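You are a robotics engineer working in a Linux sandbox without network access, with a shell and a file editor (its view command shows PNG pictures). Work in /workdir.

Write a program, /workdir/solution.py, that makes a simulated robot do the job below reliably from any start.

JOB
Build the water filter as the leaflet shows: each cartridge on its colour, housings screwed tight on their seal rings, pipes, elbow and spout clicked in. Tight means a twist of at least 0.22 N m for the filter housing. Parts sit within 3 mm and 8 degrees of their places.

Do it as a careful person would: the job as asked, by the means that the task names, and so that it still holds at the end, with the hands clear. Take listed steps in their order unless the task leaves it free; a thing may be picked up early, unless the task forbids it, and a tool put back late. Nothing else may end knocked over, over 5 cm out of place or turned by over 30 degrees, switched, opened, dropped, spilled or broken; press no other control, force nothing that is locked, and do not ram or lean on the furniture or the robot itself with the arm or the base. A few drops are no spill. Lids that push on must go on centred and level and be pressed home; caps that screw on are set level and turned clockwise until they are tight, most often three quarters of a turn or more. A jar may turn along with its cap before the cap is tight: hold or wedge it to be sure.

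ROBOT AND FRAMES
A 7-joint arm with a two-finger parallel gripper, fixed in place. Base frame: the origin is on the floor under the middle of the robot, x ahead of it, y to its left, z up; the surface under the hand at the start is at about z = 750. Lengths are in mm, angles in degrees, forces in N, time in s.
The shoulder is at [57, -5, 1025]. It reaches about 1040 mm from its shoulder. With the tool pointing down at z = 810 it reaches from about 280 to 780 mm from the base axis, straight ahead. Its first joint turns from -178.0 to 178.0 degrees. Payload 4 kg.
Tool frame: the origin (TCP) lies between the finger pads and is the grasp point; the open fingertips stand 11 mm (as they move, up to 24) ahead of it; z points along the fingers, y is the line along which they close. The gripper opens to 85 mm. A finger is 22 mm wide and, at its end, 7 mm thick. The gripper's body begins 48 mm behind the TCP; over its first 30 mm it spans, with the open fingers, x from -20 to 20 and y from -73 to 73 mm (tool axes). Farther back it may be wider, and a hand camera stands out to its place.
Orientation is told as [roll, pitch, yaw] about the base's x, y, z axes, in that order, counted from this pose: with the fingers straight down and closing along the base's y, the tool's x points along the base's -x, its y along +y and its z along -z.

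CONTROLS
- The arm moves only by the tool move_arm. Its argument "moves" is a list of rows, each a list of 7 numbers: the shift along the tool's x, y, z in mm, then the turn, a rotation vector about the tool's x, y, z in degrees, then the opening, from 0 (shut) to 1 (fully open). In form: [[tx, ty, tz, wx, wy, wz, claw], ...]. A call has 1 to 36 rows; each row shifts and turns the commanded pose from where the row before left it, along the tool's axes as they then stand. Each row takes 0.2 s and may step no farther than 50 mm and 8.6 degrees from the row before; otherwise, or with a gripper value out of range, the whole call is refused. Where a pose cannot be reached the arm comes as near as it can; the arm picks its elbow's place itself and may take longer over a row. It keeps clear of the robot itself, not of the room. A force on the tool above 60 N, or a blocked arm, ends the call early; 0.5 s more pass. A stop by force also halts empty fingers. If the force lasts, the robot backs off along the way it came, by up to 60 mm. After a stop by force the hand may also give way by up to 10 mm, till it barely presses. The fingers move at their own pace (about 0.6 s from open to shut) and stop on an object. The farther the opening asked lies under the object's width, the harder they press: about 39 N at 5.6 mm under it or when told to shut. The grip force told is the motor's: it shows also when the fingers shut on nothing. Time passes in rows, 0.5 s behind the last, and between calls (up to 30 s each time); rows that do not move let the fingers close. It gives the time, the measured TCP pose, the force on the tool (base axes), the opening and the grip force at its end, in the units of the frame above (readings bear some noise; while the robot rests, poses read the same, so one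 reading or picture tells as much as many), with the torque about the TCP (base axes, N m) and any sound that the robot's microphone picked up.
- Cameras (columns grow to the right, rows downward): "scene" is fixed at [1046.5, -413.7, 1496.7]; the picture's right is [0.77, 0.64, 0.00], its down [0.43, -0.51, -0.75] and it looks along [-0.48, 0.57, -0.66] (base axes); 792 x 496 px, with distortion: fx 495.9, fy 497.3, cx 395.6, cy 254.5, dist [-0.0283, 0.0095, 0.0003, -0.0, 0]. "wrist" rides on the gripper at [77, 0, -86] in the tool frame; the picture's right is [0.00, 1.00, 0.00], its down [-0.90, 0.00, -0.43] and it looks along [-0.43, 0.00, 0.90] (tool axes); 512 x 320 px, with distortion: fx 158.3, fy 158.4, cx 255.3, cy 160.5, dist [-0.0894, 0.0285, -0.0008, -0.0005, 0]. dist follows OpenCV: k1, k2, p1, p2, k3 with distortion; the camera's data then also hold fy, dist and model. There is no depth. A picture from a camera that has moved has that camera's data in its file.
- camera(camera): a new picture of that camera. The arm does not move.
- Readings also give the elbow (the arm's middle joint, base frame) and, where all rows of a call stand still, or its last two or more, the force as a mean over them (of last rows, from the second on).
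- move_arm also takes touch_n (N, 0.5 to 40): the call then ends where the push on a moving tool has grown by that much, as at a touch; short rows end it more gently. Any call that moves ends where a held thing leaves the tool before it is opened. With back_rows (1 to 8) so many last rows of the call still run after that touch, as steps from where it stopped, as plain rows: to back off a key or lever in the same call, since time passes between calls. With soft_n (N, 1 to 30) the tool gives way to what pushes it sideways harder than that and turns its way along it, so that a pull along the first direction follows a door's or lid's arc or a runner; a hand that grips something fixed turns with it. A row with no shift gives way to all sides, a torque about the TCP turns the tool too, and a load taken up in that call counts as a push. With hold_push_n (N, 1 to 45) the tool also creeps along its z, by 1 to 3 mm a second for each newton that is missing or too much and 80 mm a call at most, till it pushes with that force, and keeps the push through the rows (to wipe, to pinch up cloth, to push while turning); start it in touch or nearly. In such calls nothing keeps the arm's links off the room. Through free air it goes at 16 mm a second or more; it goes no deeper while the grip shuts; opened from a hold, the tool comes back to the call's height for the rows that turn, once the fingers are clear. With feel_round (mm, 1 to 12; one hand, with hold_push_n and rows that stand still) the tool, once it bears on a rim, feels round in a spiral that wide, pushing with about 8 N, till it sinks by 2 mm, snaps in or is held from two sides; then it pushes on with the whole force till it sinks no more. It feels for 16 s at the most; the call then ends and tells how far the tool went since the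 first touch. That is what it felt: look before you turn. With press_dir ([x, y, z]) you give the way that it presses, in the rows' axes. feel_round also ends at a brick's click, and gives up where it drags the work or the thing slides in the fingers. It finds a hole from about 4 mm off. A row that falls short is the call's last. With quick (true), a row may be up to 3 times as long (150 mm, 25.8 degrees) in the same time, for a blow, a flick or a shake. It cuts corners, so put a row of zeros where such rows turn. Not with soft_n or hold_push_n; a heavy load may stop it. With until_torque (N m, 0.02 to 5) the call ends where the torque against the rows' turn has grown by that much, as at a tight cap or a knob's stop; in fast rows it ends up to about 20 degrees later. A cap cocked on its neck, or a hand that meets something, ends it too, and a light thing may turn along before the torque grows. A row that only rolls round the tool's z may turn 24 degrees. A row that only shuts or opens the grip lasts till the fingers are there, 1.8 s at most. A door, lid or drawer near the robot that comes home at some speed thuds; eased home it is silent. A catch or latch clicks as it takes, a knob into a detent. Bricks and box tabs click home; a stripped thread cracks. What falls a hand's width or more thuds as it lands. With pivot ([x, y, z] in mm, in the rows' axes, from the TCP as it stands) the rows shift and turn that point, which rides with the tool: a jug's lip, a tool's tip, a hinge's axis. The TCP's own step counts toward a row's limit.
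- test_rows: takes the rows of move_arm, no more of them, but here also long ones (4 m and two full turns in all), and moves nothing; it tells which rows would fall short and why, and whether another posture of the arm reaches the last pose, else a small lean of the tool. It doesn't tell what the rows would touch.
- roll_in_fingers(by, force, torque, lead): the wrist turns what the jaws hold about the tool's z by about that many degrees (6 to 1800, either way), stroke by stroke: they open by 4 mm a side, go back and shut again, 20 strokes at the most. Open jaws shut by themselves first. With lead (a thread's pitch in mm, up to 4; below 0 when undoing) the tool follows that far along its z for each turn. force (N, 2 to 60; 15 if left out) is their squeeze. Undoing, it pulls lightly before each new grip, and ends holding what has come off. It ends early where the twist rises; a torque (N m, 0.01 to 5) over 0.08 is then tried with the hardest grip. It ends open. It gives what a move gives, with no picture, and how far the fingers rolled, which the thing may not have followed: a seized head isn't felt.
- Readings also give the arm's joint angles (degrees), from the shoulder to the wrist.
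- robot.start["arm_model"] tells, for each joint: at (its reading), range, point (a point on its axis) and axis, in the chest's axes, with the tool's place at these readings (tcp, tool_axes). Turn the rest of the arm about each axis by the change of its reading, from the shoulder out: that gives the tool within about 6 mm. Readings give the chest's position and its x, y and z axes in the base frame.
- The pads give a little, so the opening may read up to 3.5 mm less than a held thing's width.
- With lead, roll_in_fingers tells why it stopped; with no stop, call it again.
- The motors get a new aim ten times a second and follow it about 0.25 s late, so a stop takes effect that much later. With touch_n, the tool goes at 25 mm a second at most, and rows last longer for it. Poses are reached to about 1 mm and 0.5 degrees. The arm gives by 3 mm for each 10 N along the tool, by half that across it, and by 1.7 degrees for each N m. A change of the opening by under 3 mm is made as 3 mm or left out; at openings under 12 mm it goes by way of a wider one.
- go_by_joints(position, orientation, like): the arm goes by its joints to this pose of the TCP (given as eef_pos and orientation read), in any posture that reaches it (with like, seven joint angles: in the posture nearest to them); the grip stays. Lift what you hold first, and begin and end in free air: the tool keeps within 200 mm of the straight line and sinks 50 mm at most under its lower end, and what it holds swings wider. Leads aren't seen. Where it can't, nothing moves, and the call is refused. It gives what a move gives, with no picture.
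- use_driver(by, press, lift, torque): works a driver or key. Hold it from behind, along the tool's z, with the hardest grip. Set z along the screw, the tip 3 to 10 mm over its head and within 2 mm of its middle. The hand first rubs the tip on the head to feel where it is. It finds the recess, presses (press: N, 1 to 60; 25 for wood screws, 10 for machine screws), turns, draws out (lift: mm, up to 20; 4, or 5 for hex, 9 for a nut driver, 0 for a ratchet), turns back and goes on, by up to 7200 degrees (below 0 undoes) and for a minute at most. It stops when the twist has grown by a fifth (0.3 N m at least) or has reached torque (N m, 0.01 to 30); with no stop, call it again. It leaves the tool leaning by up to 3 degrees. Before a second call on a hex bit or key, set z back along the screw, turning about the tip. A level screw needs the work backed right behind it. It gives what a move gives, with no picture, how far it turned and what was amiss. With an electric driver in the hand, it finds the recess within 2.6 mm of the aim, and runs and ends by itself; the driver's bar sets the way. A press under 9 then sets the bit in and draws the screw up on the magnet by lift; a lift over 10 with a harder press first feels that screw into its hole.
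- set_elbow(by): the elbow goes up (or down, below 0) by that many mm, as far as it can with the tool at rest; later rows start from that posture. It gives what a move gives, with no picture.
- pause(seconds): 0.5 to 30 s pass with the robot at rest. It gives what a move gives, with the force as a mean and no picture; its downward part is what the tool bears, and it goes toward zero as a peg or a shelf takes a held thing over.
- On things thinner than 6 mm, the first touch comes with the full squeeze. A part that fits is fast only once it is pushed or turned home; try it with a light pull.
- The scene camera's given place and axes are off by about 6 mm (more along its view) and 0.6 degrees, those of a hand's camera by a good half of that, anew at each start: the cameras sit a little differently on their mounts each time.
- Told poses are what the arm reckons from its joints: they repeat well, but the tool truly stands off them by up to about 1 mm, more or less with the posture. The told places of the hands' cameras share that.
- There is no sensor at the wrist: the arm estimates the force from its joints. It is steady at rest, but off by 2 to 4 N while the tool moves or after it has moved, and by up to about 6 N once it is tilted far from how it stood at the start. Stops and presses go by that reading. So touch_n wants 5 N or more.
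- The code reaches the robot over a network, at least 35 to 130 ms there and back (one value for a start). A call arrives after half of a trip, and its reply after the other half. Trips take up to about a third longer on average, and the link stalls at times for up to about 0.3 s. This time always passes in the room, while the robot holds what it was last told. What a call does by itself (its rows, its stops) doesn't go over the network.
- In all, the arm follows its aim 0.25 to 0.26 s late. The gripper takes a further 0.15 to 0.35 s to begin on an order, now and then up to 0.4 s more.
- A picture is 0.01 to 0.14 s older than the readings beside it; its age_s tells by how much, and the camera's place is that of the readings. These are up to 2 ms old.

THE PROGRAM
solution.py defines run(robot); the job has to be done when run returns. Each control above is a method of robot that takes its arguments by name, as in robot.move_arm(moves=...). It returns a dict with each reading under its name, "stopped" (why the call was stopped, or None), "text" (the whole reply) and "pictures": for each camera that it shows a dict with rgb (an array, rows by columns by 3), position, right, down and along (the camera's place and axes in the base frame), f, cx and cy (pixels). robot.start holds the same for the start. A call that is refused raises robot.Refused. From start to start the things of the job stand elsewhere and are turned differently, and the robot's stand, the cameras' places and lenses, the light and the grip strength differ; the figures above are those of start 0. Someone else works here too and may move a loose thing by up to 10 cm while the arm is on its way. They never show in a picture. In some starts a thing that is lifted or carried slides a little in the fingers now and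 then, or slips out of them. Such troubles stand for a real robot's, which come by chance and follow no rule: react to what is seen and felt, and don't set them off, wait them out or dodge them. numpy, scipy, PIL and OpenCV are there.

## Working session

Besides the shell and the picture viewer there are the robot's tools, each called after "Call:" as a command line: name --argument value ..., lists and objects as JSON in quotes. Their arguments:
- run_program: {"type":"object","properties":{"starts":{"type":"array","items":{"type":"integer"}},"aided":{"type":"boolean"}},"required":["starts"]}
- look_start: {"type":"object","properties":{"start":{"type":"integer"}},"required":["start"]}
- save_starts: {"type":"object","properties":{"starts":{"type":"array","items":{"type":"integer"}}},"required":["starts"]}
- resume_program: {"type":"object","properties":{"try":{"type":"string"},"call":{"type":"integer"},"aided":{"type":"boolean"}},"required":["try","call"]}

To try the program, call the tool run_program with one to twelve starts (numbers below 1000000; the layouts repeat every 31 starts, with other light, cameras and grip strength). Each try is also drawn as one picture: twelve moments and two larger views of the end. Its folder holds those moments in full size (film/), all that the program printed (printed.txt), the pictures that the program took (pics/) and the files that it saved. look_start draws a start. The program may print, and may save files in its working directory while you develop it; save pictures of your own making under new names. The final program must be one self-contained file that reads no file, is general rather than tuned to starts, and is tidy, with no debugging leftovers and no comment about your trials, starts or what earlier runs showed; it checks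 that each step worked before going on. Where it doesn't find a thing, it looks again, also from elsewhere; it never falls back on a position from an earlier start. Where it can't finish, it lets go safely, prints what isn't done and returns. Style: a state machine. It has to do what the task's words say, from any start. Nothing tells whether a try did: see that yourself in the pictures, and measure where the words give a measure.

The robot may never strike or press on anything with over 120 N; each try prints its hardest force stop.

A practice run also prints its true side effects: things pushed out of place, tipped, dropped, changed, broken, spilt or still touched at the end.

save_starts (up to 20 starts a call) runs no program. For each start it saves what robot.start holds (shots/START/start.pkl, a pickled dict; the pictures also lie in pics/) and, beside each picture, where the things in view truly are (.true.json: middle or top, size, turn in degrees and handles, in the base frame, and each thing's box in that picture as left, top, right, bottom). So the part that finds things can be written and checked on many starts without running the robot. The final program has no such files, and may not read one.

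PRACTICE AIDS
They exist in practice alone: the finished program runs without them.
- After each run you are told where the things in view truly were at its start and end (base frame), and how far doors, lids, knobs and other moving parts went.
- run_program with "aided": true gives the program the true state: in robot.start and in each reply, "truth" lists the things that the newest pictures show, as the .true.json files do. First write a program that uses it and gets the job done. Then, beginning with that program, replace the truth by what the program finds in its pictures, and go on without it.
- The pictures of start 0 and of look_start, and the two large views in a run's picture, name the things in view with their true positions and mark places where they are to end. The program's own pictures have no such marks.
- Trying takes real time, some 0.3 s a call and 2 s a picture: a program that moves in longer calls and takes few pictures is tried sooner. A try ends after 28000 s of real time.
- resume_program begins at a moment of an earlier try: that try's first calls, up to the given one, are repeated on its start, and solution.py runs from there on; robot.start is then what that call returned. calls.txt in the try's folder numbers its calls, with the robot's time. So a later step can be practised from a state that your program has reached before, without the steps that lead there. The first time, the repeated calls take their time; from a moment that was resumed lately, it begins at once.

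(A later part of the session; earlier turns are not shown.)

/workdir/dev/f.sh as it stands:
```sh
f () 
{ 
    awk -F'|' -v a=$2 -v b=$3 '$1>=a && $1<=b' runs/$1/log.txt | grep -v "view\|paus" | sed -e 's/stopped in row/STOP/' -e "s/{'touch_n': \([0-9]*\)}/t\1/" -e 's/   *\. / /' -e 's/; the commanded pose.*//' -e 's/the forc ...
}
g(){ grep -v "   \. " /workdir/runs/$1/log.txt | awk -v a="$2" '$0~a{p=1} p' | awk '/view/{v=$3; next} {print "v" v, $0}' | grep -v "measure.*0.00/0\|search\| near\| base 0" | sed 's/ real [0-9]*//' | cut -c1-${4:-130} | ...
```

Call:
run_program --starts '[157,158,159,162,165,166,167,168]'

```text
start 157: the program ran to its end; ended at 1487 s after 1016 calls; force stops 0; side effects: none; picture: runs/024_start157/film.png
truly, at the start (base frame, mm): filter base middle [513.0, 273.0, 781.0], turned -45.0 degrees; seal ring middle [341.0, 237.0, 766.0], turned -45.0 degrees; sediment cartridge middle [258.0, 282.0, 805.0], turned -65.0 degrees; seal ring middle [407.0, 169.0, 766.0], turned -45.0 degrees; carbon cartridge middle [323.0, 409.0, 805.0], turned 129.0 degrees; seal ring middle [474.0, 102.0, 766.0], turned -45.0 degrees; mineral cartridge middle [194.0, 353.0, 805.0], turned 13.0 degrees; filter housing middle [660.0, 130.0, 818.0], turned -46.0 degrees; filter housing middle [670.0, -38.0, 818.0], turned -153.0 degrees; filter housing middle [609.0, 79.0, 818.0], turned -40.0 degrees; link pipe middle [427.0, 484.0, 773.0], turned -50.0 degrees; link pipe middle [306.0, 477.0, 773.0], turned 35.0 degrees; inlet elbow middle [271.0, 515.0, 763.0], turned -160.0 degrees; filter spout middle [741.0, 132.0, 769.0], turned 12.0 degrees; filter kit tray middle [470.0, 231.0, 770.0], turned -45.0 degrees
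truly, at the end (base frame, mm): filter base middle [513.0, 275.0, 781.0], turned -45.0 degrees; seal ring middle [529.0, 289.0, 793.0], turned -66.0 degrees; sediment cartridge middle [468.0, 351.0, 841.0], turned -71.0 degrees; seal ring middle [589.0, 229.0, 793.0], turned -80.0 degrees; carbon cartridge middle [528.0, 291.0, 841.0], turned 97.0 degrees; seal ring middle [469.0, 350.0, 793.0], turned -59.0 degrees; mineral cartridge middle [589.0, 230.0, 841.0], turned -27.0 degrees; filter housing middle [469.0, 350.0, 859.0], turned -20.0 degrees; filter housing middle [529.0, 290.0, 859.0], turned -139.0 degrees; filter housing middle [588.0, 230.0, 859.0], turned -22.0 degrees; link pipe middle [453.0, 275.0, 811.0], turned -45.0 degrees; link pipe middle [513.0, 215.0, 812.0], turned -45.0 degrees; inlet elbow middle [383.0, 346.0, 812.0], turned -46.0 degrees; filter spout middle [561.0, 135.0, 865.0], turned -44.0 degrees; filter kit tray middle [470.0, 231.0, 770.0], turned -45.0 degrees; filter leaflet middle [730.0, 430.0, 883.0], turned -37.0 degrees
done 13 t=1487 real=1671 12:PICK: the spout slipped out of the fingers | 12:CHECK: the spout is not in its seat | 13:The water filter is built.

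start 158: the program ran to its end; ended at 1377 s after 895 calls; force stops 0; side effects: none; picture: runs/024_start158/film.png
truly, at the start (base frame, mm): filter base middle [643.0, 210.0, 781.0], turned -44.0 degrees; seal ring middle [472.0, 170.0, 766.0], turned -44.0 degrees; sediment cartridge middle [434.0, 416.0, 805.0], turned -81.0 degrees; seal ring middle [540.0, 104.0, 766.0], turned -44.0 degrees; carbon cartridge middle [432.0, 303.0, 805.0], turned -31.0 degrees; seal ring middle [608.0, 38.0, 766.0], turned -44.0 degrees; mineral cartridge middle [341.0, 324.0, 805.0], turned 66.0 degrees; filter housing middle [810.0, 84.0, 818.0], turned -102.0 degrees; filter housing middle [834.0, -45.0, 818.0], turned -44.0 degrees; filter housing middle [755.0, -75.0, 818.0], turned 115.0 degrees; link pipe middle [588.0, 534.0, 768.0], turned -174.0 degrees; link pipe middle [443.0, 559.0, 764.0], turned 133.0 degrees; inlet elbow middle [396.0, 164.0, 765.0], turned 119.0 degrees; filter spout middle [856.0, 13.0, 763.0], turned -13.0 degrees
truly, at the end (base frame, mm): filter base middle [641.0, 210.0, 781.0], turned -44.0 degrees; seal ring middle [596.0, 284.0, 793.0], turned -67.0 degrees; sediment cartridge middle [595.0, 284.0, 841.0], turned -105.0 degrees; seal ring middle [717.0, 166.0, 793.0], turned -81.0 degrees; carbon cartridge middle [656.0, 226.0, 841.0], turned -53.0 degrees; seal ring middle [656.0, 225.0, 793.0], turned -86.0 degrees; mineral cartridge middle [717.0, 167.0, 841.0], turned 33.0 degrees; filter housing middle [718.0, 166.0, 859.0], turned -104.0 degrees; filter housing middle [657.0, 225.0, 859.0], turned -36.0 degrees; filter housing middle [596.0, 285.0, 859.0], turned 153.0 degrees; link pipe middle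 [581.0, 209.0, 811.0], turned 136.0 degrees; link pipe middle [642.0, 150.0, 811.0], turned -44.0 degrees; inlet elbow middle [510.0, 279.0, 812.0], turned -45.0 degrees; filter spout middle [691.0, 71.0, 865.0], turned -44.0 degrees; filter kit tray middle [601.0, 167.0, 770.0], turned -44.0 degrees; filter leaflet middle [865.0, 315.0, 883.0], turned -46.0 degrees
done 13 t=1377 real=1560 13:The water filter is built.

start 159: the program ran to its end; ended at 1744 s after 1138 calls; force stops 0; side effects: none; picture: runs/024_start159/film.png
truly, at the start (base frame, mm): filter base middle [603.0, 264.0, 781.0], turned -45.0 degrees; seal ring middle [431.0, 226.0, 766.0], turned -45.0 degrees; sediment cartridge middle [387.0, 348.0, 805.0], turned -169.0 degrees; seal ring middle [499.0, 159.0, 766.0], turned -45.0 degrees; carbon cartridge middle [371.0, 477.0, 805.0], turned 10.0 degrees; seal ring middle [566.0, 92.0, 766.0], turned -45.0 degrees; mineral cartridge middle [276.0, 400.0, 805.0], turned -54.0 degrees; filter housing middle [796.0, 148.0, 818.0], turned -160.0 degrees; filter housing middle [814.0, 16.0, 818.0], turned -24.0 degrees; filter housing middle [697.0, -60.0, 818.0], turned 33.0 degrees; link pipe middle [502.0, 516.0, 771.0], turned 12.0 degrees; link pipe middle [269.0, 267.0, 768.0], turned 130.0 degrees; inlet elbow middle [318.0, 298.0, 763.0], turned 167.0 degrees; filter spout middle [595.0, -13.0, 766.0], turned -52.0 degrees
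truly, at the end (base frame, mm): filter base middle [603.0, 265.0, 781.0], turned -45.0 degrees; seal ring middle [679.0, 221.0, 793.0], turned 99.0 degrees; sediment cartridge middle [560.0, 341.0, 841.0], turned 175.0 degrees; seal ring middle [619.0, 281.0, 793.0], turned -53.0 degrees; carbon cartridge middle [619.0, 281.0, 841.0], turned -20.0 degrees; seal ring middle [559.0, 341.0, 793.0], turned -61.0 degrees; mineral cartridge middle [680.0, 220.0, 841.0], turned -109.0 degrees; filter housing middle [679.0, 220.0, 859.0], turned -166.0 degrees; filter housing middle [619.0, 280.0, 859.0], turned 2.0 degrees; filter housing middle [559.0, 341.0, 859.0], turned 65.0 degrees; link pipe middle [604.0, 205.0, 812.0], turned -45.0 degrees; link pipe middle [544.0, 265.0, 811.0], turned 135.0 degrees; inlet elbow middle [473.0, 336.0, 811.0], turned -45.0 degrees; filter spout middle [650.0, 124.0, 864.0], turned -42.0 degrees; filter kit tray middle [561.0, 222.0, 770.0], turned -45.0 degrees; filter leaflet middle [808.0, 391.0, 883.0], turned -49.0 degrees
done 13 t=1744 real=1868 2:CARRY: the elbow slipped out of the fingers | 4:CARRY: the seal ring slipped out of the fingers | 12:CHECK: the spout is not in its seat | 13:The water filter is built.

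start 162: the program ran to its end; ended at 1454 s after 969 calls; force stops 0; side effects: none; picture: runs/024_start162/film.png
truly, at the start (base frame, mm): filter base middle [568.0, 370.0, 781.0], turned -45.0 degrees; seal ring middle [396.0, 332.0, 766.0], turned -45.0 degrees; sediment cartridge middle [348.0, 453.0, 805.0], turned -81.0 degrees; seal ring middle [463.0, 265.0, 766.0], turned -45.0 degrees; carbon cartridge middle [288.0, 525.0, 805.0], turned -126.0 degrees; seal ring middle [530.0, 198.0, 766.0], turned -45.0 degrees; mineral cartridge middle [200.0, 466.0, 805.0], turned 147.0 degrees; filter housing middle [788.0, 233.0, 818.0], turned -157.0 degrees; filter housing middle [717.0, 150.0, 818.0], turned 154.0 degrees; filter housing middle [599.0, 131.0, 818.0], turned -68.0 degrees; link pipe middle [477.0, 570.0, 773.0], turned 131.0 degrees; link pipe middle [388.0, 234.0, 771.0], turned -9.0 degrees; inlet elbow middle [260.0, 561.0, 767.0], turned -68.0 degrees; filter spout middle [682.0, 31.0, 767.0], turned -135.0 degrees; filter kit tray middle [525.0, 327.0, 770.0], turned -45.0 degrees
truly, at the end (base frame, mm): filter base middle [567.0, 370.0, 781.0], turned -45.0 degrees; seal ring middle [582.0, 386.0, 793.0], turned -68.0 degrees; sediment cartridge middle [522.0, 445.0, 841.0], turned -97.0 degrees; seal ring middle [522.0, 446.0, 793.0], turned -29.0 degrees; carbon cartridge middle [581.0, 386.0, 841.0], turned -161.0 degrees; seal ring middle [643.0, 325.0, 793.0], turned -56.0 degrees; mineral cartridge middle [641.0, 326.0, 841.0], turned 113.0 degrees; filter housing middle [642.0, 325.0, 859.0], turned -150.0 degrees; filter housing middle [582.0, 385.0, 859.0], turned 156.0 degrees; filter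 housing middle [522.0, 446.0, 859.0], turned -43.0 degrees; link pipe middle [567.0, 310.0, 811.0], turned 135.0 degrees; link pipe middle [507.0, 370.0, 811.0], turned -45.0 degrees; inlet elbow middle [437.0, 441.0, 812.0], turned -46.0 degrees; filter spout middle [613.0, 230.0, 865.0], turned -44.0 degrees; filter kit tray middle [525.0, 327.0, 770.0], turned -45.0 degrees; filter leaflet middle [667.0, 604.0, 883.0], turned -45.0 degrees
done 13 t=1453 real=1610 12:CARRY: the spout slipped out of the fingers | 13:The water filter is built.

start 165: the program ran to its end; ended at 1675 s after 1126 calls; force stops 0; side effects: none; picture: runs/024_start165/film.png
truly, at the start (base frame, mm): filter base middle [568.0, 228.0, 781.0], turned -45.0 degrees; seal ring middle [396.0, 191.0, 766.0], turned -45.0 degrees; sediment cartridge middle [346.0, 286.0, 805.0], turned 59.0 degrees; seal ring middle [463.0, 124.0, 766.0], turned -45.0 degrees; carbon cartridge middle [251.0, 390.0, 805.0], turned -156.0 degrees; seal ring middle [530.0, 57.0, 766.0], turned -45.0 degrees; mineral cartridge middle [187.0, 334.0, 805.0], turned -92.0 degrees; filter housing middle [742.0, 117.0, 818.0], turned -143.0 degrees; filter housing middle [732.0, -18.0, 818.0], turned 57.0 degrees; filter housing middle [576.0, -16.0, 818.0], turned 62.0 degrees; link pipe middle [399.0, 433.0, 773.0], turned -82.0 degrees; link pipe middle [385.0, 525.0, 773.0], turned -51.0 degrees; inlet elbow middle [303.0, 238.0, 763.0], turned 74.0 degrees; filter spout middle [849.0, 104.0, 765.0], turned -152.0 degrees
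truly, at the end (base frame, mm): filter base middle [567.0, 229.0, 781.0], turned -45.0 degrees; seal ring middle [642.0, 184.0, 793.0], turned -90.0 degrees; sediment cartridge middle [522.0, 304.0, 841.0], turned 37.0 degrees; seal ring middle [582.0, 245.0, 793.0], turned -86.0 degrees; carbon cartridge middle [581.0, 244.0, 841.0], turned 171.0 degrees; seal ring middle [522.0, 304.0, 793.0], turned -62.0 degrees; mineral cartridge middle [642.0, 184.0, 841.0], turned -143.0 degrees; filter housing middle [642.0, 184.0, 859.0], turned -146.0 degrees; filter housing middle [522.0, 304.0, 859.0], turned 75.0 degrees; filter housing middle [582.0, 244.0, 859.0], turned 93.0 degrees; link pipe middle [567.0, 169.0, 811.0], turned -45.0 degrees; link pipe middle [507.0, 229.0, 811.0], turned -45.0 degrees; inlet elbow middle [436.0, 300.0, 812.0], turned -46.0 degrees; filter spout middle [632.0, 78.0, 870.0], turned 27.0 degrees
done 12 t=1675 real=1890 12:CHECK: the spout is not in its seat | 12:SURVEY: no spout is found | 12:SURVEY: no spout is found | 12:SURVEY: no spout is found | 12:Not done: spout

start 166: the program ran to its end; ended at 1329 s after 907 calls; force stops 0; side effects: none; picture: runs/024_start166/film.png
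truly, at the start (base frame, mm): filter base middle [532.0, 334.0, 781.0], turned -45.0 degrees; seal ring middle [361.0, 297.0, 766.0], turned -45.0 degrees; sediment cartridge middle [307.0, 335.0, 805.0], turned -61.0 degrees; seal ring middle [428.0, 230.0, 766.0], turned -45.0 degrees; carbon cartridge middle [298.0, 452.0, 805.0], turned 40.0 degrees; seal ring middle [495.0, 163.0, 766.0], turned -45.0 degrees; mineral cartridge middle [161.0, 450.0, 805.0], turned 96.0 degrees; filter housing middle [760.0, 186.0, 818.0], turned 63.0 degrees; filter housing middle [644.0, 162.0, 818.0], turned 123.0 degrees; filter housing middle [579.0, 91.0, 818.0], turned -85.0 degrees; link pipe middle [412.0, 532.0, 775.0], turned -45.0 degrees; link pipe middle [316.0, 521.0, 773.0], turned -45.0 degrees; inlet elbow middle [198.0, 334.0, 758.0], turned -105.0 degrees; filter spout middle [626.0, 19.0, 764.0], turned -151.0 degrees
truly, at the end (base frame, mm): filter base middle [532.0, 335.0, 781.0], turned -45.0 degrees; seal ring middle [608.0, 291.0, 793.0], turned -68.0 degrees; sediment cartridge middle [487.0, 412.0, 841.0], turned -73.0 degrees; seal ring middle [547.0, 351.0, 793.0], turned -58.0 degrees; carbon cartridge middle [547.0, 351.0, 841.0], turned 3.0 degrees; seal ring middle [487.0, 410.0, 793.0], turned -23.0 degrees; mineral cartridge middle [608.0, 291.0, 841.0], turned 53.0 degrees; filter housing middle [607.0, 291.0, 859.0], turned 79.0 degrees; filter housing middle [487.0, 411.0, 859.0], turned 150.0 degrees; filter housing middle [547.0, 351.0, 859.0], turned -66.0 degrees; link pipe middle [472.0, 336.0, 812.0], turned -45.0 degrees; link pipe middle [532.0, 276.0, 812.0], turned -45.0 degrees; inlet elbow middle [401.0, 406.0, 812.0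], turned -45.0 degrees; filter spout middle [580.0, 196.0, 865.0], turned -45.0 degrees; filter kit tray middle [490.0, 292.0, 770.0], turned -45.0 degrees; filter leaflet middle [735.0, 488.0, 883.0], turned -56.0 degrees
done 13 t=1329 real=1452 13:The water filter is built.

start 167: the program ran to its end; ended at 1325 s after 923 calls; force stops 0; side effects: none; picture: runs/024_start167/film.png
truly, at the start (base frame, mm): filter base middle [540.0, 324.0, 781.0], turned -45.0 degrees; seal ring middle [369.0, 286.0, 766.0], turned -45.0 degrees; sediment cartridge middle [326.0, 390.0, 805.0], turned 161.0 degrees; seal ring middle [436.0, 219.0, 766.0], turned -45.0 degrees; carbon cartridge middle [303.0, 502.0, 805.0], turned -174.0 degrees; seal ring middle [503.0, 152.0, 766.0], turned -45.0 degrees; mineral cartridge middle [169.0, 417.0, 805.0], turned -158.0 degrees; filter housing middle [704.0, 193.0, 818.0], turned 28.0 degrees; filter housing middle [716.0, 32.0, 818.0], turned 20.0 degrees; filter housing middle [536.0, 68.0, 818.0], turned 119.0 degrees; link pipe middle [368.0, 537.0, 774.0], turned 138.0 degrees; link pipe middle [374.0, 631.0, 771.0], turned 69.0 degrees; inlet elbow middle [236.0, 334.0, 765.0], turned 125.0 degrees; filter spout middle [847.0, 142.0, 764.0], turned -45.0 degrees; filter kit tray middle [498.0, 282.0, 770.0], turned -45.0 degrees
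truly, at the end (base frame, mm): filter base middle [540.0, 324.0, 781.0], turned -45.0 degrees; seal ring middle [615.0, 280.0, 793.0], turned -58.0 degrees; sediment cartridge middle [495.0, 399.0, 841.0], turned 141.0 degrees; seal ring middle [554.0, 340.0, 793.0], turned -70.0 degrees; carbon cartridge middle [556.0, 340.0, 841.0], turned 146.0 degrees; seal ring middle [495.0, 400.0, 793.0], turned -50.0 degrees; mineral cartridge middle [616.0, 279.0, 841.0], turned 153.0 degrees; filter housing middle [616.0, 280.0, 859.0], turned 38.0 degrees; filter housing middle [555.0, 340.0, 859.0], turned 33.0 degrees; filter housing middle [495.0, 400.0, 859.0], turned 147.0 degrees; link pipe middle [480.0, 324.0, 811.0], turned 135.0 degrees; link pipe middle [540.0, 264.0, 812.0], turned -45.0 degrees; inlet elbow middle [409.0, 395.0, 812.0], turned -46.0 degrees; filter spout middle [586.0, 184.0, 865.0], turned -45.0 degrees; filter kit tray middle [498.0, 282.0, 770.0], turned -45.0 degrees; filter leaflet middle [717.0, 471.0, 883.0], turned -46.0 degrees
done 13 t=1325 real=1422 13:The water filter is built.

start 168: the program ran to its end; ended at 1580 s after 1155 calls; force stops 0; side effects: none; picture: runs/024_start168/film.png
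truly, at the start (base frame, mm): filter base middle [497.0, 370.0, 781.0], turned -45.0 degrees; seal ring middle [325.0, 332.0, 766.0], turned -45.0 degrees; sediment cartridge middle [217.0, 404.0, 805.0], turned -168.0 degrees; seal ring middle [392.0, 265.0, 766.0], turned -45.0 degrees; carbon cartridge middle [274.0, 571.0, 805.0], turned -39.0 degrees; seal ring middle [460.0, 198.0, 766.0], turned -45.0 degrees; mineral cartridge middle [172.0, 476.0, 805.0], turned -45.0 degrees; filter housing middle [672.0, 187.0, 818.0], turned 115.0 degrees; filter housing middle [593.0, 17.0, 818.0], turned -51.0 degrees; filter housing middle [559.0, 146.0, 818.0], turned 62.0 degrees; link pipe middle [412.0, 654.0, 768.0], turned -5.0 degrees; link pipe middle [286.0, 472.0, 773.0], turned -62.0 degrees; inlet elbow middle [272.0, 655.0, 767.0], turned 21.0 degrees; filter spout middle [538.0, 45.0, 761.0], turned -11.0 degrees; filter kit tray middle [455.0, 327.0, 770.0], turned -45.0 degrees
truly, at the end (base frame, mm): filter base middle [498.0, 372.0, 781.0], turned -45.0 degrees; seal ring middle [453.0, 447.0, 793.0], turned -35.0 degrees; sediment cartridge middle [453.0, 448.0, 841.0], turned 174.0 degrees; seal ring middle [572.0, 327.0, 793.0], turned -68.0 degrees; carbon cartridge middle [513.0, 388.0, 841.0], turned -77.0 degrees; seal ring middle [514.0, 387.0, 793.0], turned -10.0 degrees; mineral cartridge middle [573.0, 328.0, 841.0], turned -88.0 degrees; filter housing middle [513.0, 387.0, 859.0], turned 126.0 degrees; filter housing middle [573.0, 327.0, 859.0], turned -25.0 degrees; filter housing middle [453.0, 448.0, 859.0], turned 87.0 degrees; link pipe middle [498.0, 312.0, 812.0], turned -45.0 degrees; link pipe middle [438.0, 372.0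, 812.0], turned -45.0 degrees; inlet elbow middle [367.0, 443.0, 811.0], turned -44.0 degrees; filter spout middle [546.0, 233.0, 865.0], turned -45.0 degrees; filter kit tray middle [455.0, 328.0, 770.0], turned -45.0 degrees; filter leaflet middle [713.0, 499.0, 883.0], turned -39.0 degrees
done 13 t=1580 real=1711 2:CARRY: the elbow slipped out of the fingers | 4:CHECK: the seal ring is not in its seat | 13:The water filter is built.
```

```bash
cd /workdir; . dev/f.sh; for s in 165 157 159; do echo == $s; g 024_start$s "NEXT_STEP 12" 62 120 | grep -v " base \|measure [^s]" ; done
```

```text
== 165
v 779|1102 NEXT_STEP 12 spout
v 779|1102 LOCATE 12 spout
v132 786|1109  measure spout 0.65/315 moved [-2.8 -1.0 1.0] at [846.7 104.0 767.0] up [-0.98, 0.02, -0.19]
v132 786|1109 PLAN 12 spout
v132 786|1109  plan spout park cost 13.3 w18 gc1.9 lean 19>27 r 801>552
v132 786|1109 PICK 12 spout
v133 792|1133  measure spout 0.68/539 moved [0.3 -0.1 -0.1] at [847.0 103.9 766.9] up [-0.98, 0.02, -0.19]
v133 797|1141 CARRY 12 spout
v134 799|1142  inhand 0.32/236 loose 0.32   [-0.0 -0.0 -0.0 0.0 0.0 0.0]
v134 802|1157 SET_DOWN 12 spout
v135 804|1158  inhand 0.30/236 loose 0.30   [-0.0 -0.0 -0.0 0.0 0.0 0.0]
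v135 811|1166 LOCATE 12 spout
v137 819|1177  measure spout 0.81/325 moved [0.6 -0.4 0.1] at [149.4 519.8 757.4] up [-1.0, -0.0, -0.04]
v137 819|1177 PLAN 12 spout
v137 819|1177  plan spout seat yaw 74 cost 7.4 w18 gc1.1 lean 47>44 r 554>619
v137 819|1177 PICK 12 spout
v138 825|1199  measure spout 0.66/479 moved [0.2 0.4 -0.0] at [149.6 520.2 757.4] up [-1.0, -0.0, -0.04]
v138 830|1207 CARRY 12 spout
v139 832|1208  inhand 0.28/96 loose 0.28   [0.0 0.0 0.0 0.0 0.0 0.0]
v139 836|1226 SEAT 12 spout
v140 838|1227  inhand 0.30/94 loose 0.48   [0.0 0.0 0.0 0.0 0.0 0.0]
v141 841|1229  inhand 0.28/93 loose 0.42   [0.0 0.0 0.0 0.0 0.0 0.0]
v141 860|1254 CHECK 12 spout
v143 866|1265  atseat 0.55/232 [-0.4 -0.1 12.8 1.8 -1.0 64.2]
v143 866|1265 PRINT CHECK: the spout is not in its seat
v143 866|1265 RECOVER 12 spout
v143 867|1267 SURVEY 12 spout
v153 898|1300  atseat 0.33/348 [-0.2 -0.2 3.9 0.9 -0.1 18.5]
v153 898|1300  atseat 0.40/313 [-0.2 -0.1 5.6 1.4 -1.4 64.0]
v153 898|1300  atseat 0.34/353 [-0.2 -0.2 13.1 1.5 -0.7 76.5]
v153 898|1300  atseat 0.27/400 [-0.5 -0.2 6.2 0.8 -3.2 125.6]
v153 898|1300  atseat 0.25/393 [-0.4 -0.5 13.4 -0.2 1.6 -167.9]
v153 898|1300  atseat 0.34/311 [-0.3 -0.0 6.5 1.8 2.6 -136.3]
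v153 898|1300  atseat 0.28/365 [-0.3 -0.3 5.7 2.4 1.6 -83.5]
v153 898|1300  atseat 0.32/340 [-0.1 -0.2 1.7 0.7 0.4 -44.7]
v171 952|1372 PRINT SURVEY: no spout is found
v171 952|1372 RECOVER 12 spout
v171 953|1403 SURVEY 12 spout
v181 984|1436  atseat 0.31/351 [-0.3 -0.3 5.4 2.2 -0.0 20.6]
v181 984|1436  atseat 0.37/300 [-0.4 -0.2 3.6 1.9 -0.8 49.8]
v181 984|1436  atseat 0.27/356 [0.0 -0.4 14.2 1.9 -0.6 78.3]
v181 984|1436  atseat 0.24/441 [-0.4 -0.5 10.4 2.1 -2.8 133.0]
v181 984|1436  atseat 0.22/377 [-0.5 -0.5 1.4 -0.3 -3.0 179.1]
v181 984|1436  atseat 0.29/324 [-0.3 -0.3 4.9 1.4 3.1 -128.2]
v181 984|1436  atseat 0.24/337 [-0.4 -0.5 10.0 0.6 1.9 -113.2]
v181 984|1436  atseat 0.28/318 [-0.3 -0.3 -2.7 1.5 1.0 -40.2]
v199 1038|1511 PRINT SURVEY: no spout is found
v199 1038|1511 RECOVER 12 spout
v199 1039|1542 SURVEY 12 spout
v209 1070|1572  atseat 0.32/357 [-0.3 -0.5 2.3 3.4 -0.4 22.4]
v209 1070|1572  atseat 0.39/302 [-0.3 -0.4 3.3 3.7 -0.8 50.5]
v209 1070|1572  atseat 0.25/419 [-0.3 -0.7 4.8 2.9 -2.4 100.7]
v209 1070|1572  atseat 0.21/340 [-0.2 -0.6 0.4 2.3 -2.1 157.6]
v209 1070|1572  atseat 0.22/364 [-0.4 -0.4 5.0 0.3 4.9 -159.7]
v209 1070|1572  atseat 0.30/312 [-0.1 -0.3 2.6 2.5 4.4 -138.8]
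v209 1070|1572  atseat 0.25/361 [-0.3 -0.5 4.6 2.4 2.6 -84.3]
v209 1070|1572  atseat 0.28/349 [-0.3 -0.4 4.4 1.9 2.1 -44.1]
v227 1124|1643 PRINT SURVEY: no spout is found
v227 1124|1643 GIVE_UP 12 spout
v227 1124|1643 PRINT Not done: spout
v227 1124|1643 RECOVER 12 spout
== 157
v 759|1062 NEXT_STEP 12 spout
v 759|1062 LOCATE 12 spout
v134 766|1069  measure spout 0.69/329 moved [-0.8 -1.0 1.1] at [741.5 129.7 771.0] up [-0.95, -0.32, -0.01]
v134 766|1069 PLAN 12 spout
v134 766|1069  plan spout park cost 13.7 w10 gc1.9 lean 0>0 r 734>659
v134 766|1069 PICK 12 spout
v135 772|1106  measure spout 0.60/501 moved [-0.2 0.2 -0.4] at [741.2 129.9 770.6] up [-0.95, -0.32, -0.02]
v135 777|1114 CARRY 12 spout
v136 779|1116  inhand 0.45/112 loose 0.45   [-0.0 -0.0 -0.0 0.0 0.0 0.0]
v136 782|1130 SET_DOWN 12 spout
v137 784|1131  inhand 0.46/110 loose 0.46   [-0.0 -0.0 -0.0 0.0 0.0 0.0]
v137 794|1143 LOCATE 12 spout
v139 802|1151  measure spout 0.73/328 moved [-2.8 1.6 0.1] at [166.3 641.0 757.5] up [-1.0, 0.0, -0.04]
v139 802|1151 PLAN 12 spout
v139 802|1151  plan spout seat yaw 89 cost 7.4 w18 gc1.1 lean 32>59 r 686>576
v139 802|1151 PICK 12 spout
v140 807|1171  measure spout 0.64/503 moved [-0.3 -0.7 2.4] at [166.0 640.3 759.9] up [-1.0, -0.04, -0.08]
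v140 812|1178 PRINT PICK: the spout slipped out of the fingers
v140 812|1178 RECOVER 12 spout
v140 813|1180 SURVEY 12 spout
v150 845|1210 NEXT_STEP 12 spout
v150 845|1210 LOCATE 12 spout
v152 852|1221  measure spout 0.72/332 moved [-0.4 -0.0 -1.1] at [170.1 645.0 760.1] up [-1.0, -0.02, -0.07]
v152 852|1221 PLAN 12 spout
v152 852|1221  plan spout seat yaw 30 cost 7.5 w10 gc1.6 lean 33>60 r 655>576
v152 852|1221 PICK 12 spout
v153 858|1244  measure spout 0.72/510 moved [-0.1 -1.0 -2.7] at [170.0 644.0 757.4] up [-1.0, 0.0, -0.04]
v153 863|1253 CARRY 12 spout
v154 865|1254  inhand 0.61/125 loose 0.61   [-0.1 1.0 -0.1 -1.6 -0.0 -0.6]
v154 868|1265 SEAT 12 spout
v155 870|1266  inhand 0.55/124 loose 0.55   [-0.0 -0.0 -0.0 0.0 0.0 0.0]
v156 873|1268  inhand 0.51/125 loose 0.51   [-0.0 -0.0 -0.0 0.0 0.0 0.0]
v157 887|1289  inhand 0.38/129 loose 0.38   [-0.0 -0.0 -0.0 0.0 0.0 0.0]
v158 900|1308  inhand 0.41/125 loose 0.41   [-0.0 -0.0 -0.0 0.0 0.0 0.0]
v158 916|1332 CHECK 12 spout
v160 922|1342  atseat 0.13/299 [0.1 -0.2 13.4 0.7 -2.2 40.3]
v160 922|1342 PRINT CHECK: the spout is not in its seat
v160 922|1342 RECOVER 12 spout
v160 923|1345 SURVEY 12 spout
v170 954|1378  atseat 0.14/388 [0.1 0.0 4.8 0.1 1.0 -18.3]
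v170 954|1378  atseat 0.16/394 [-0.0 -0.2 13.8 -0.9 0.1 30.3]
v170 954|1378  atseat 0.14/465 [0.0 -0.1 8.2 -0.8 -0.5 92.3]
v170 954|1378  atseat 0.15/349 [0.1 0.0 3.0 0.2 1.2 151.1]
v170 954|1378  atseat 0.13/333 [0.0 0.1 -2.4 0.5 -0.5 -166.7]
v170 954|1378  atseat 0.15/320 [0.1 0.1 0.2 0.1 -0.9 -133.4]
v170 954|1378  atseat 0.14/412 [0.1 -0.1 12.5 -0.8 -0.0 -75.4]
v170 954|1378  atseat 0.16/357 [0.1 -0.0 -2.2 -0.2 -0.6 -41.2]
v170 954|1378 NEXT_STEP 12 spout
v170 954|1378 LOCATE 12 spout
v172 961|1398  measure spout 0.67/327 moved [-0.1 -1.4 -2.0] at [645.0 101.1 782.2] up [0.94, -0.09, -0.33]
v172 961|1398 PLAN 12 spout
v172 961|1398  plan spout seat yaw 0 cost 4.2 w10 gc0.5 lean 64>44 r 632>602
v172 961|1398 PICK 12 spout
v173 967|1421  measure spout 0.62/487 moved [1.1 0.4 0.3] at [646.0 101.5 782.5] up [0.94, -0.04, -0.34]
v173 972|1429 CARRY 12 spout
v174 974|1430  inhand 0.49/103 loose 0.49   [-0.0 -0.0 -0.0 0.0 0.0 0.0]
v174 977|1442 SEAT 12 spout
v175 979|1443  inhand 0.38/103 loose 0.42   [-0.0 -0.0 -0.0 0.0 0.0 0.0]
v176 982|1445  inhand 0.47/108 loose 0.51   [-0.0 -0.0 -0.0 0.0 0.0 0.0]
v176 996|1462 CHECK 12 spout
v178 1002|1468  atseat 0.68/259 [-0.0 0.0 -2.2 -0.4 -0.6 2.9]
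v178 1002|1468 NEXT_STEP 13 
== 159
v 923|1386 NEXT_STEP 12 spout
v 923|1386 LOCATE 12 spout
v167 930|1394  measure spout 0.76/320 moved [-0.2 0.2 -2.7] at [593.6 -11.5 765.2] up [-1.0, 0.06, 0.04]
v167 930|1394 PLAN 12 spout
v167 930|1394  plan spout seat yaw 29 cost 7.2 w10 gc1.6 lean 42>45 r 623>666
v167 930|1394 PICK 12 spout
v168 935|1418  measure spout 0.76/446 moved [-0.1 0.3 2.2] at [593.5 -11.1 767.4] up [-1.0, 0.03, 0.03]
v168 940|1426 CARRY 12 spout
v169 942|1427  inhand 0.29/76 loose 0.29   [-0.0 0.0 0.0 0.0 0.0 0.0]
v169 945|1436 SEAT 12 spout
v170 947|1438  inhand 0.57/79 loose 0.57   [-0.0 0.0 0.0 0.0 0.0 0.0]
v171 950|1440  inhand 0.47/81 loose 0.53   [-0.0 0.0 0.0 0.0 0.0 0.0]
v173 967|1464  inhand 0.46/81 loose 0.71 again 0.51 0.45  [-0.0 0.0 0.0 0.0 0.0 0.0]
v173 984|1488 CHECK 12 spout
v175 990|1495  atseat 0.12/243 [-0.1 -0.1 8.9 2.0 -1.9 37.1]
v175 990|1495 PRINT CHECK: the spout is not in its seat
v175 990|1495 RECOVER 12 spout
v175 991|1497 SURVEY 12 spout
v185 1022|1528  atseat 0.12/412 [0.0 0.1 13.8 -0.2 1.0 -18.2]
v185 1022|1528  atseat 0.17/339 [0.1 0.3 -1.7 0.2 0.8 41.9]
v185 1022|1528  atseat 0.15/436 [-0.0 0.3 7.3 -0.9 0.2 91.1]
v185 1022|1528  atseat 0.15/353 [0.2 0.1 -1.9 0.7 1.7 151.7]
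v185 1022|1528  atseat 0.14/317 [0.0 0.2 1.2 0.8 -1.3 -164.9]
v185 1022|1528  atseat 0.19/335 [0.1 0.3 4.6 -0.0 -1.2 -120.5]
v185 1022|1528  atseat 0.18/374 [0.1 0.2 5.9 -0.3 -1.6 -104.0]
v185 1022|1528  atseat 0.16/351 [0.1 0.2 -1.1 -1.0 -1.1 -29.4]
v185 1022|1528 NEXT_STEP 12 spout
v185 1022|1528 LOCATE 12 spout
v187 1029|1548  measure spout 0.66/355 moved [-0.1 -0.7 -2.0] at [680.2 55.7 784.6] up [-0.91, -0.21, -0.35]
v187 1029|1548 PLAN 12 spout
v187 1029|1548  plan spout park cost 13.0 w10 gc1.4 lean 5>5 r 699>694
v187 1029|1548 PICK 12 spout
v188 1034|1575  measure spout 0.60/494 moved [0.1 0.5 1.5] at [680.4 56.2 786.1] up [-0.92, -0.19, -0.35]
v188 1039|1583 CARRY 12 spout
v189 1041|1584  inhand 0.44/75 loose 0.44   [0.0 -0.0 -0.0 0.0 0.0 0.0]
v189 1044|1598 SET_DOWN 12 spout
v190 1046|1599  inhand 0.32/75 loose 0.32   [0.0 -0.0 -0.0 0.0 0.0 0.0]
v190 1056|1611 LOCATE 12 spout
v192 1064|1619  measure spout 0.71/320 moved [-2.5 2.2 0.1] at [254.1 628.4 757.5] up [-1.0, 0.0, -0.04]
v192 1064|1619 PLAN 12 spout
v192 1064|1619  plan spout seat yaw 74 cost 7.2 w18 gc1.1 lean 32>60 r 723>661
v192 1064|1619 PICK 12 spout
v193 1069|1635  measure spout 0.64/502 moved [0.3 -0.6 -0.1] at [254.4 627.8 757.4] up [-1.0, 0.0, -0.05]
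v193 1074|1643 CARRY 12 spout
v194 1076|1644  inhand 0.41/99 loose 0.41   [0.0 -0.0 0.0 0.0 0.0 0.0]
v194 1080|1660 SEAT 12 spout
v195 1082|1662  inhand 0.28/99 loose 0.61   [0.0 -0.0 0.0 0.0 0.0 0.0]
v196 1085|1664  inhand 0.21/99 loose 0.47   [0.0 -0.0 0.0 0.0 0.0 0.0]
v196 1102|1685 CHECK 12 spout
v198 1108|1695  atseat 0.50/238 [-0.0 0.0 -1.8 -0.7 1.0 72.5]
v198 1108|1695 SWIVEL 12 spout
v198 1118|1718 CHECK 12 spout
v200 1124|1726  atseat 0.45/213 [0.0 -0.1 1.4 0.3 1.1 -0.2]
v200 1124|1726 NEXT_STEP 13 
v200 1124|1726 INSPECT 13 
v202 1131|1735  atseat 0.92/100 [0.0 0.1 0.3 -0.3 -0.1 0.1]
v204 1137|1742  atseat 0.58/211 [-0.0 -0.1 -0.3 1.9 -0.7 4.5]
v204 1138|1744 PRINT The water filter is built.
```

```bash
cd /workdir; cat src/d_view.py
```

```text
# ---------------------------------------------------------------------------------------------- pictures

TRAY_TINT, WOOD_TINT = np.array([-0.215, 0.215, -0.60]), np.array([0.095, -0.30, -0.32])


def tints(rgb):
    """Per pixel: log red/green, log blue/green and log brightness."""
    logs = np.log(cv2.GaussianBlur(rgb.astype(np.float32), (0, 0), 0.6) + 4)
    return np.dstack([logs[..., 0] - logs[..., 1], logs[..., 2] - logs[..., 1], logs.mean(2)])


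def white_point(tint):
    """The tint that white has in a picture, judged by the tray; None if too little of that shows."""
    pixels = tint[::2, ::2].reshape(-1, 3)
    pixels = pixels[pixels[:, 2] > 3.4]
    guess = TRAY_TINT + [-0.04, 0.03, 0]
    for width in (0.17, 0.14, 0.1, 0.07, 0.05):
        near = pixels[np.linalg.norm(pixels[:, :2] - guess[:2], axis=1) < width]
        if len(near) < 600:
            return None
        guess = np.median(near, axis=0)
    return guess - TRAY_TINT


class View:
    """A picture with its camera model and, per pixel, how well it matches each colour."""

    def __init__(self, picture, whites):
        """whites: the white points of this camera's pictures so far; this one's is added."""
        self.told = pose(np.array([picture['right'], picture['down'], picture['along']]).T, picture['position'])
        self.told[:3, :3] = Rotation.from_matrix(self.told[:3, :3]).as_matrix()
        self.pose = self.told
        self.focus = np.array([picture['f'], picture.get('fy', picture['f'])])
        self.centre = np.array([picture['cx'], picture['cy']])
        self.lens = np.array(picture.get('dist', np.zeros(5)), float)
        self.rgb = np.array(picture['rgb'], np.uint8)
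        self.free = np.ones(self.rgb.shape[:2], np.uint8)
        self.screens = []  # (shape, pose) of solids that hide what lies behind them
        tint = tints(self.rgb)
        own = white_point(tint)
        if own is not None:
            whites.append(own)
        self.white = np.median(whites, axis=0) if whites else np.array([-0.04, 0.03, 5.0])
        if own is not None:
            self.white[2] = (self.white[2] + own[2]) / 2
        red, blue, light = np.moveaxis(tint - self.white.astype(np.float32), 2, 0)
        hue = np.hypot(red, blue + 0.02)
        neutral = ramp(hue, 0.22, 0.12)
        slate = ramp(np.hypot(red - TRAY_TINT[0], blue - TRAY_TINT[1]), 0.14, 0.08)
        wood = ramp(np.hypot(red - WOOD_TINT[0], blue - WOOD_TINT[1]), 0.14, 0.08)
        blend = np.minimum(*(cv2.dilate(cv2.erode(match, np.ones((3, 3))), np.ones((7, 7))) for match in (slate, wood)))  # looks grey
        self.match = {
            WHITE: neutral * ramp(light, -0.85, -0.45),
            PALE: neutral * ramp(light, -1.4, -1.0),
            GREY: neutral * ramp(light, -1.6, -1.3) * ramp(light, -0.15, -0.45),
            BLACK: ramp(hue, 0.27, 0.17) * ramp(light, -0.55, -0.85),
            CHROME: np.maximum(ramp(hue, 0.24, 0.12) * ramp(light, -1.2, -0.7) * (1 - blend), ramp(light, -0.12, 0.1) * (1 - wood)),
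            BLUE: ramp(blue, 0.28, 0.42),
            GREEN: ramp(red, -0.12, -0.28) * ramp(blue, 0.08, -0.08),
            RED: ramp(red, 0.14, 0.32),
            SLATE: slate,
            GROUND: np.maximum(slate, wood),
            SHADE: ramp(light, -0.1, -1.2),
        }

    def project(self, points, camera=None):
        """The pixels of points; those that the lens cannot show land far outside the picture."""
        camera = self.pose if camera is None else camera
        local = (points - camera[:3, 3]) @ camera[:3, :3]
        depth = np.maximum(local[..., 2], 1e-3)
        x, y = np.clip(local[..., 0] / depth, -3, 3), np.clip(local[..., 1] / depth, -3, 3)
        k1, k2, p1, p2, k3 = self.lens
        rr = x * x + y * y
        capped = np.minimum(rr, 3.6)
        scale = 1 + capped * (k1 + capped * (k2 + capped * k3))
        return np.stack([x * scale + 2 * p1 * x * y + p2 * (rr + 2 * x * x),
                         y * scale + 2 * p2 * x * y + p1 * (rr + 2 * y * y)], -1) * self.focus + self.centre

    def rays(self, pixels):
        matrix = np.array([[self.focus[0], 0, self.centre[0]], [0, self.focus[1], self.centre[1]], [0, 0, 1]])
        flat = cv2.undistortPointsIter(np.reshape(pixels, (-1, 1, 2)).astype(float), matrix, self.lens, None, None,
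                                       (cv2.TERM_CRITERIA_COUNT, 12, 0))[:, 0]
        return unit(np.c_[flat, np.ones(len(flat))]) @ self.pose[:3, :3].T

    @staticmethod
    def sample(image, pixels):
        """An image's values at an array (rows, columns, 2) of pixels; zero outside it."""
        return cv2.remap(image, pixels.astype(np.float32), None, cv2.INTER_LINEAR)

    def shows(self, pixels):
        return self.sample(self.free, pixels) > 0

    def without(self, pieces, screens=()):
        """The same view with the pixels left out that convex pieces (arrays of points) cover."""
        view = copy(self)
        view.free, view.screens = self.free.copy(), list(screens)
        for points in pieces:
            points = points[(points - self.pose[:3, 3]) @ self.pose[:3, 2] > 5]
            if len(points):
                outline = cv2.convexHull(np.int32(self.project(points) * 8))
                cv2.fillConvexPoly(view.free, outline, 0, shift=3)
                cv2.polylines(view.free, [outline], True, 0, 2, shift=3)
        return view


# ---------------------------------------------------------------------------------------------- fitting

FAR, NEAR = (6, 5, 4, 3, 2, 2), (4, 3, 2, 2)  # how many pixels away the edges are sought, round after round

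# weights: how clearly an edge was found; contrasts: how well the colours on its two sides can be told apart
Edges = namedtuple('Edges', 'view points pixels normals weights contrasts sections')

# support: the share of the sought edges that was found in place, where those that cannot show count little;
# proof: the same share, where they count fully, only edges with a change of colour are taken as found, and the colours must fit
Fit = namedtuple('Fit', 'pose support proof sought')


def visible_contours(view, shape, T):
    """Points where the shape's colour should end in a view: places, pixels, outward normals, rods and the colours beyond."""
    eye = apply(inverse(T), view.pose[:3, 3])
    pixel_size = np.linalg.norm(eye - shape.middle) / view.focus[0]
    points, tangents, rods = shape.contours(eye, max(2.0 * pixel_size, shape.reach / 40))
    colours = shape.colour[rods]
    depth = np.linalg.norm(points - eye, axis=1)
    aside = unit(np.cross(tangents, points - eye)) * (depth / view.focus[0])[:, None]
    probes = [shape.cast(eye, unit(points + step * aside - eye))[1] for step in (-1.5, -0.4, 0.4, 1.5)]
    keep = (probes[0] == probes[1]) & (probes[2] == probes[3]) & (probes[1] != probes[2])
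    keep &= shape.cast(eye, unit(points - eye))[0] > depth - 3
    for (screen, place), step in product(view.screens, (-1.5, 1.5)):
        relative = inverse(place) @ T
        keep &= screen.cast(apply(relative, eye), unit(points + step * aside - eye) @ relative[:3, :3].T)[0] > depth - 1.5
    flip = probes[2] == colours
    keep &= (flip | (probes[1] == colours)) & (colours < SHADE)
    beyond = np.where(flip, probes[1], probes[2])[keep]
    aside = np.where(flip[:, None], -aside, aside)[keep]
    points, tangents, rods = points[keep], tangents[keep], rods[keep]
    world = apply(T, points)
    pixels = view.project(world)
    along = unit(view.project(apply(T, points + 0.1 * tangents)) - pixels)
    normals = along[:, ::-1] * [1, -1]
    normals *= np.sign(((view.project(apply(T, points + aside)) - pixels) * normals).sum(1))[:, None]
    keep = np.ones(len(points), bool)
    if len(points):
        keep = view.shows(pixels[:, None] + normals[:, None] * [[-2], [2]]).all(1)
    return points[keep], pixels[keep], normals[keep], rods[keep], beyond[keep]


def find_edges(view, shape, T, reach):
    """Search across the shape's expected contours, up to `reach` pixels, for the true ones."""
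    points, pixels, normals, rods, beyond = visible_contours(view, shape, T)
    colours, sections = shape.colour[rods], shape.section[rods]
    if not len(points):
        return Edges(view, points, pixels, normals, np.zeros(0), np.zeros(0), sections)
    steps = np.arange(-2 * reach - 6, 2 * reach + 7) / 2
    lines = pixels[:, None] + steps[None, :, None] * normals[:, None]
    along = normals[:, None, ::-1] * [1, -1]
    image = view.rgb.astype(np.float32) / np.exp(view.white[2])
    profile = sum(view.sample(image, lines + side * along) for side in (-0.8, 0, 0.8)) / 3
    on_white = (colours == CHROME) & (view.sample(view.match[WHITE], lines[:, -8:]).min(1) > 0.6)
    shiny = (colours == CHROME) & ~on_white
    profile[shiny] *= 0.55 / (profile[shiny].mean(2, keepdims=True) + 0.02)  # highlights would outshine the true edges
    change = np.zeros_like(profile)
    change[:, 1:-1] = profile[:, 2:] - profile[:, :-2]
    grey = change.mean(2, keepdims=True)
    slope = np.sqrt(grey[..., 0] ** 2 + 4 * ((change - grey) ** 2).sum(2))
    inside = np.zeros(lines.shape[:2], np.float32)
    for colour in np.unique(colours):
        inside[colours == colour] = view.sample(view.match[colour], lines[colours == colour])
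    if (beyond == SHADE).any():
        inside[beyond == SHADE] = 1 - view.sample(view.match[SHADE], lines[beyond == SHADE])
    if on_white.any():
        inside[on_white] = np.minimum(2 * view.sample(view.match[SHADE], lines[on_white]), 1)
    inner, outer = (cv2.filter2D(inside, -1, np.array([[1] * 4 + [0] * 7], np.float32)[:, ::side] / 4) for side in (1, -1))
    alike = np.minimum(inner, outer)
    score = np.sqrt(slope) * (inner - alike) + 0.3 * np.sqrt(np.maximum(slope - 0.08, 0)) * alike
    mirrors = shiny & (np.abs(shape.axis[rods] @ T[2, :3]) > 0.8)  # upright chrome takes the colours of the ground
    score[mirrors] = np.maximum(score[mirrors], 0.4 * np.sqrt(np.maximum(slope[mirrors] - 0.04, 0)))
    score *= view.shows(lines) * (np.abs(steps) <= reach)
    best = (score * np.exp(-0.5 * (steps / reach) ** 2)).argmax(1)
    rows = np.arange(len(points))
    best = np.clip(best, 3, len(steps) - 4)
    strength = score[rows, best]
    best += slope[rows[:, None], best[:, None] + np.arange(-2, 3)].argmax(1) - 2
    before, peak, after = (slope[rows, best + k] for k in (-1, 0, 1))
    offset = steps[best] + 0.25 * np.clip((before - after) / np.minimum(before - 2 * peak + after, -1e-6), -1, 1)
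    contrasts = ramp(alike[:, len(steps) // 2], 0.9, 0.6)
    return Edges(view, points, pixels + offset[:, None] * normals, normals, ramp(strength, 0.02, 0.15), contrasts, sections)


def edge_errors(edges, T, camera=None):
    return ((edges.view.project(apply(T, edges.points), camera) - edges.pixels) * edges.normals).sum(1)


def softened(errors, scale):
    """Errors whose squares grow only slowly beyond `scale`, so that false edges count little."""
    return np.sign(errors) * scale * np.sqrt(np.log1p((errors / scale) ** 2))


def colour_share(shape, T, views):
    """How much of the shape's picture has the colours that it should have."""
    points, matches = np.vstack(shape.cores), [np.zeros(1)]
    for view in views:
        eye, pixels = apply(inverse(T), view.pose[:3, 3]), view.project(apply(T, points))[None]
        colours = np.where(view.shows(pixels)[0], shape.cast(eye, unit(points - eye))[1], NOTHING)
        matches += [view.sample(view.match[colour], pixels)[0, colours == colour] for colour in set(shape.colour) - {SHADE, CLEAR}]
    return np.concatenate(matches).mean()


def fit_pose(shape, guess, views, slack, reaches=FAR, frame=None, nudge=np.zeros(6)):
    """Fit a shape to its edges in the views.

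    slack tells how far the pose is expected to differ from the guess: shifts along and turns about the axes of
    `frame` (by default level, at the shape's middle). The search begins `nudge` away from the guess.
    """
    frame = shift(apply(guess, shape.middle)) if frame is None else frame
    relative, slack = inverse(frame) @ guess, np.r_[slack, 0.6 if CHROME in shape.colour else 0.15]
    state = np.r_[nudge, 0.0]  # the last entry is how much wider than the shape its picture is, in pixels
    found = []

    def errors(state):
        T = frame @ twist(state) @ relative
        return np.concatenate([edge_errors(edges, T) + state[6] for edges in found])

    for reach in reaches:
        found = [find_edges(view, shape, frame @ twist(state) @ relative, reach) for view in views]
        weights = np.concatenate([edges.weights for edges in found])
        if np.count_nonzero(weights) < 6:
            return Fit(guess, 0.0, 0.0, len(weights))
        for _ in range(3):
            now = errors(state)
            slopes = np.array([(errors(state + step) - now) / 0.05 for step in 0.05 * np.eye(7)]).T
            trust = weights / (1 + (now / (0.25 * reach)) ** 2) / 0.6 ** 2
            stiffness = (slopes.T * trust) @ slopes + np.diag(slack ** -2.0)
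            state = state - np.linalg.solve(stiffness, (slopes.T * trust) @ now + state / slack ** 2)
    sections, contrasts = np.concatenate([edges.sections for edges in found]), np.concatenate([edges.contrasts for edges in found])
    agreeing = np.sqrt(weights) * (np.abs(errors(state)) < 1.0)

    def share(hits, counts):
        """The share of hits, held down by the section that has the fewest."""
        overall = hits.sum() / counts.sum()
        return float(np.sqrt(overall * ((np.bincount(sections, hits) + 3 * overall) / (np.bincount(sections, counts) + 3)).min()))

    T = frame @ twist(state) @ relative
    proof = share(agreeing * contrasts, np.ones(len(agreeing))) * ramp(colour_share(shape, T, views), 0.55, 0.82)
    return Fit(T, share(agreeing, np.maximum(agreeing, 0.25 + 0.75 * contrasts)), proof, len(agreeing))
```

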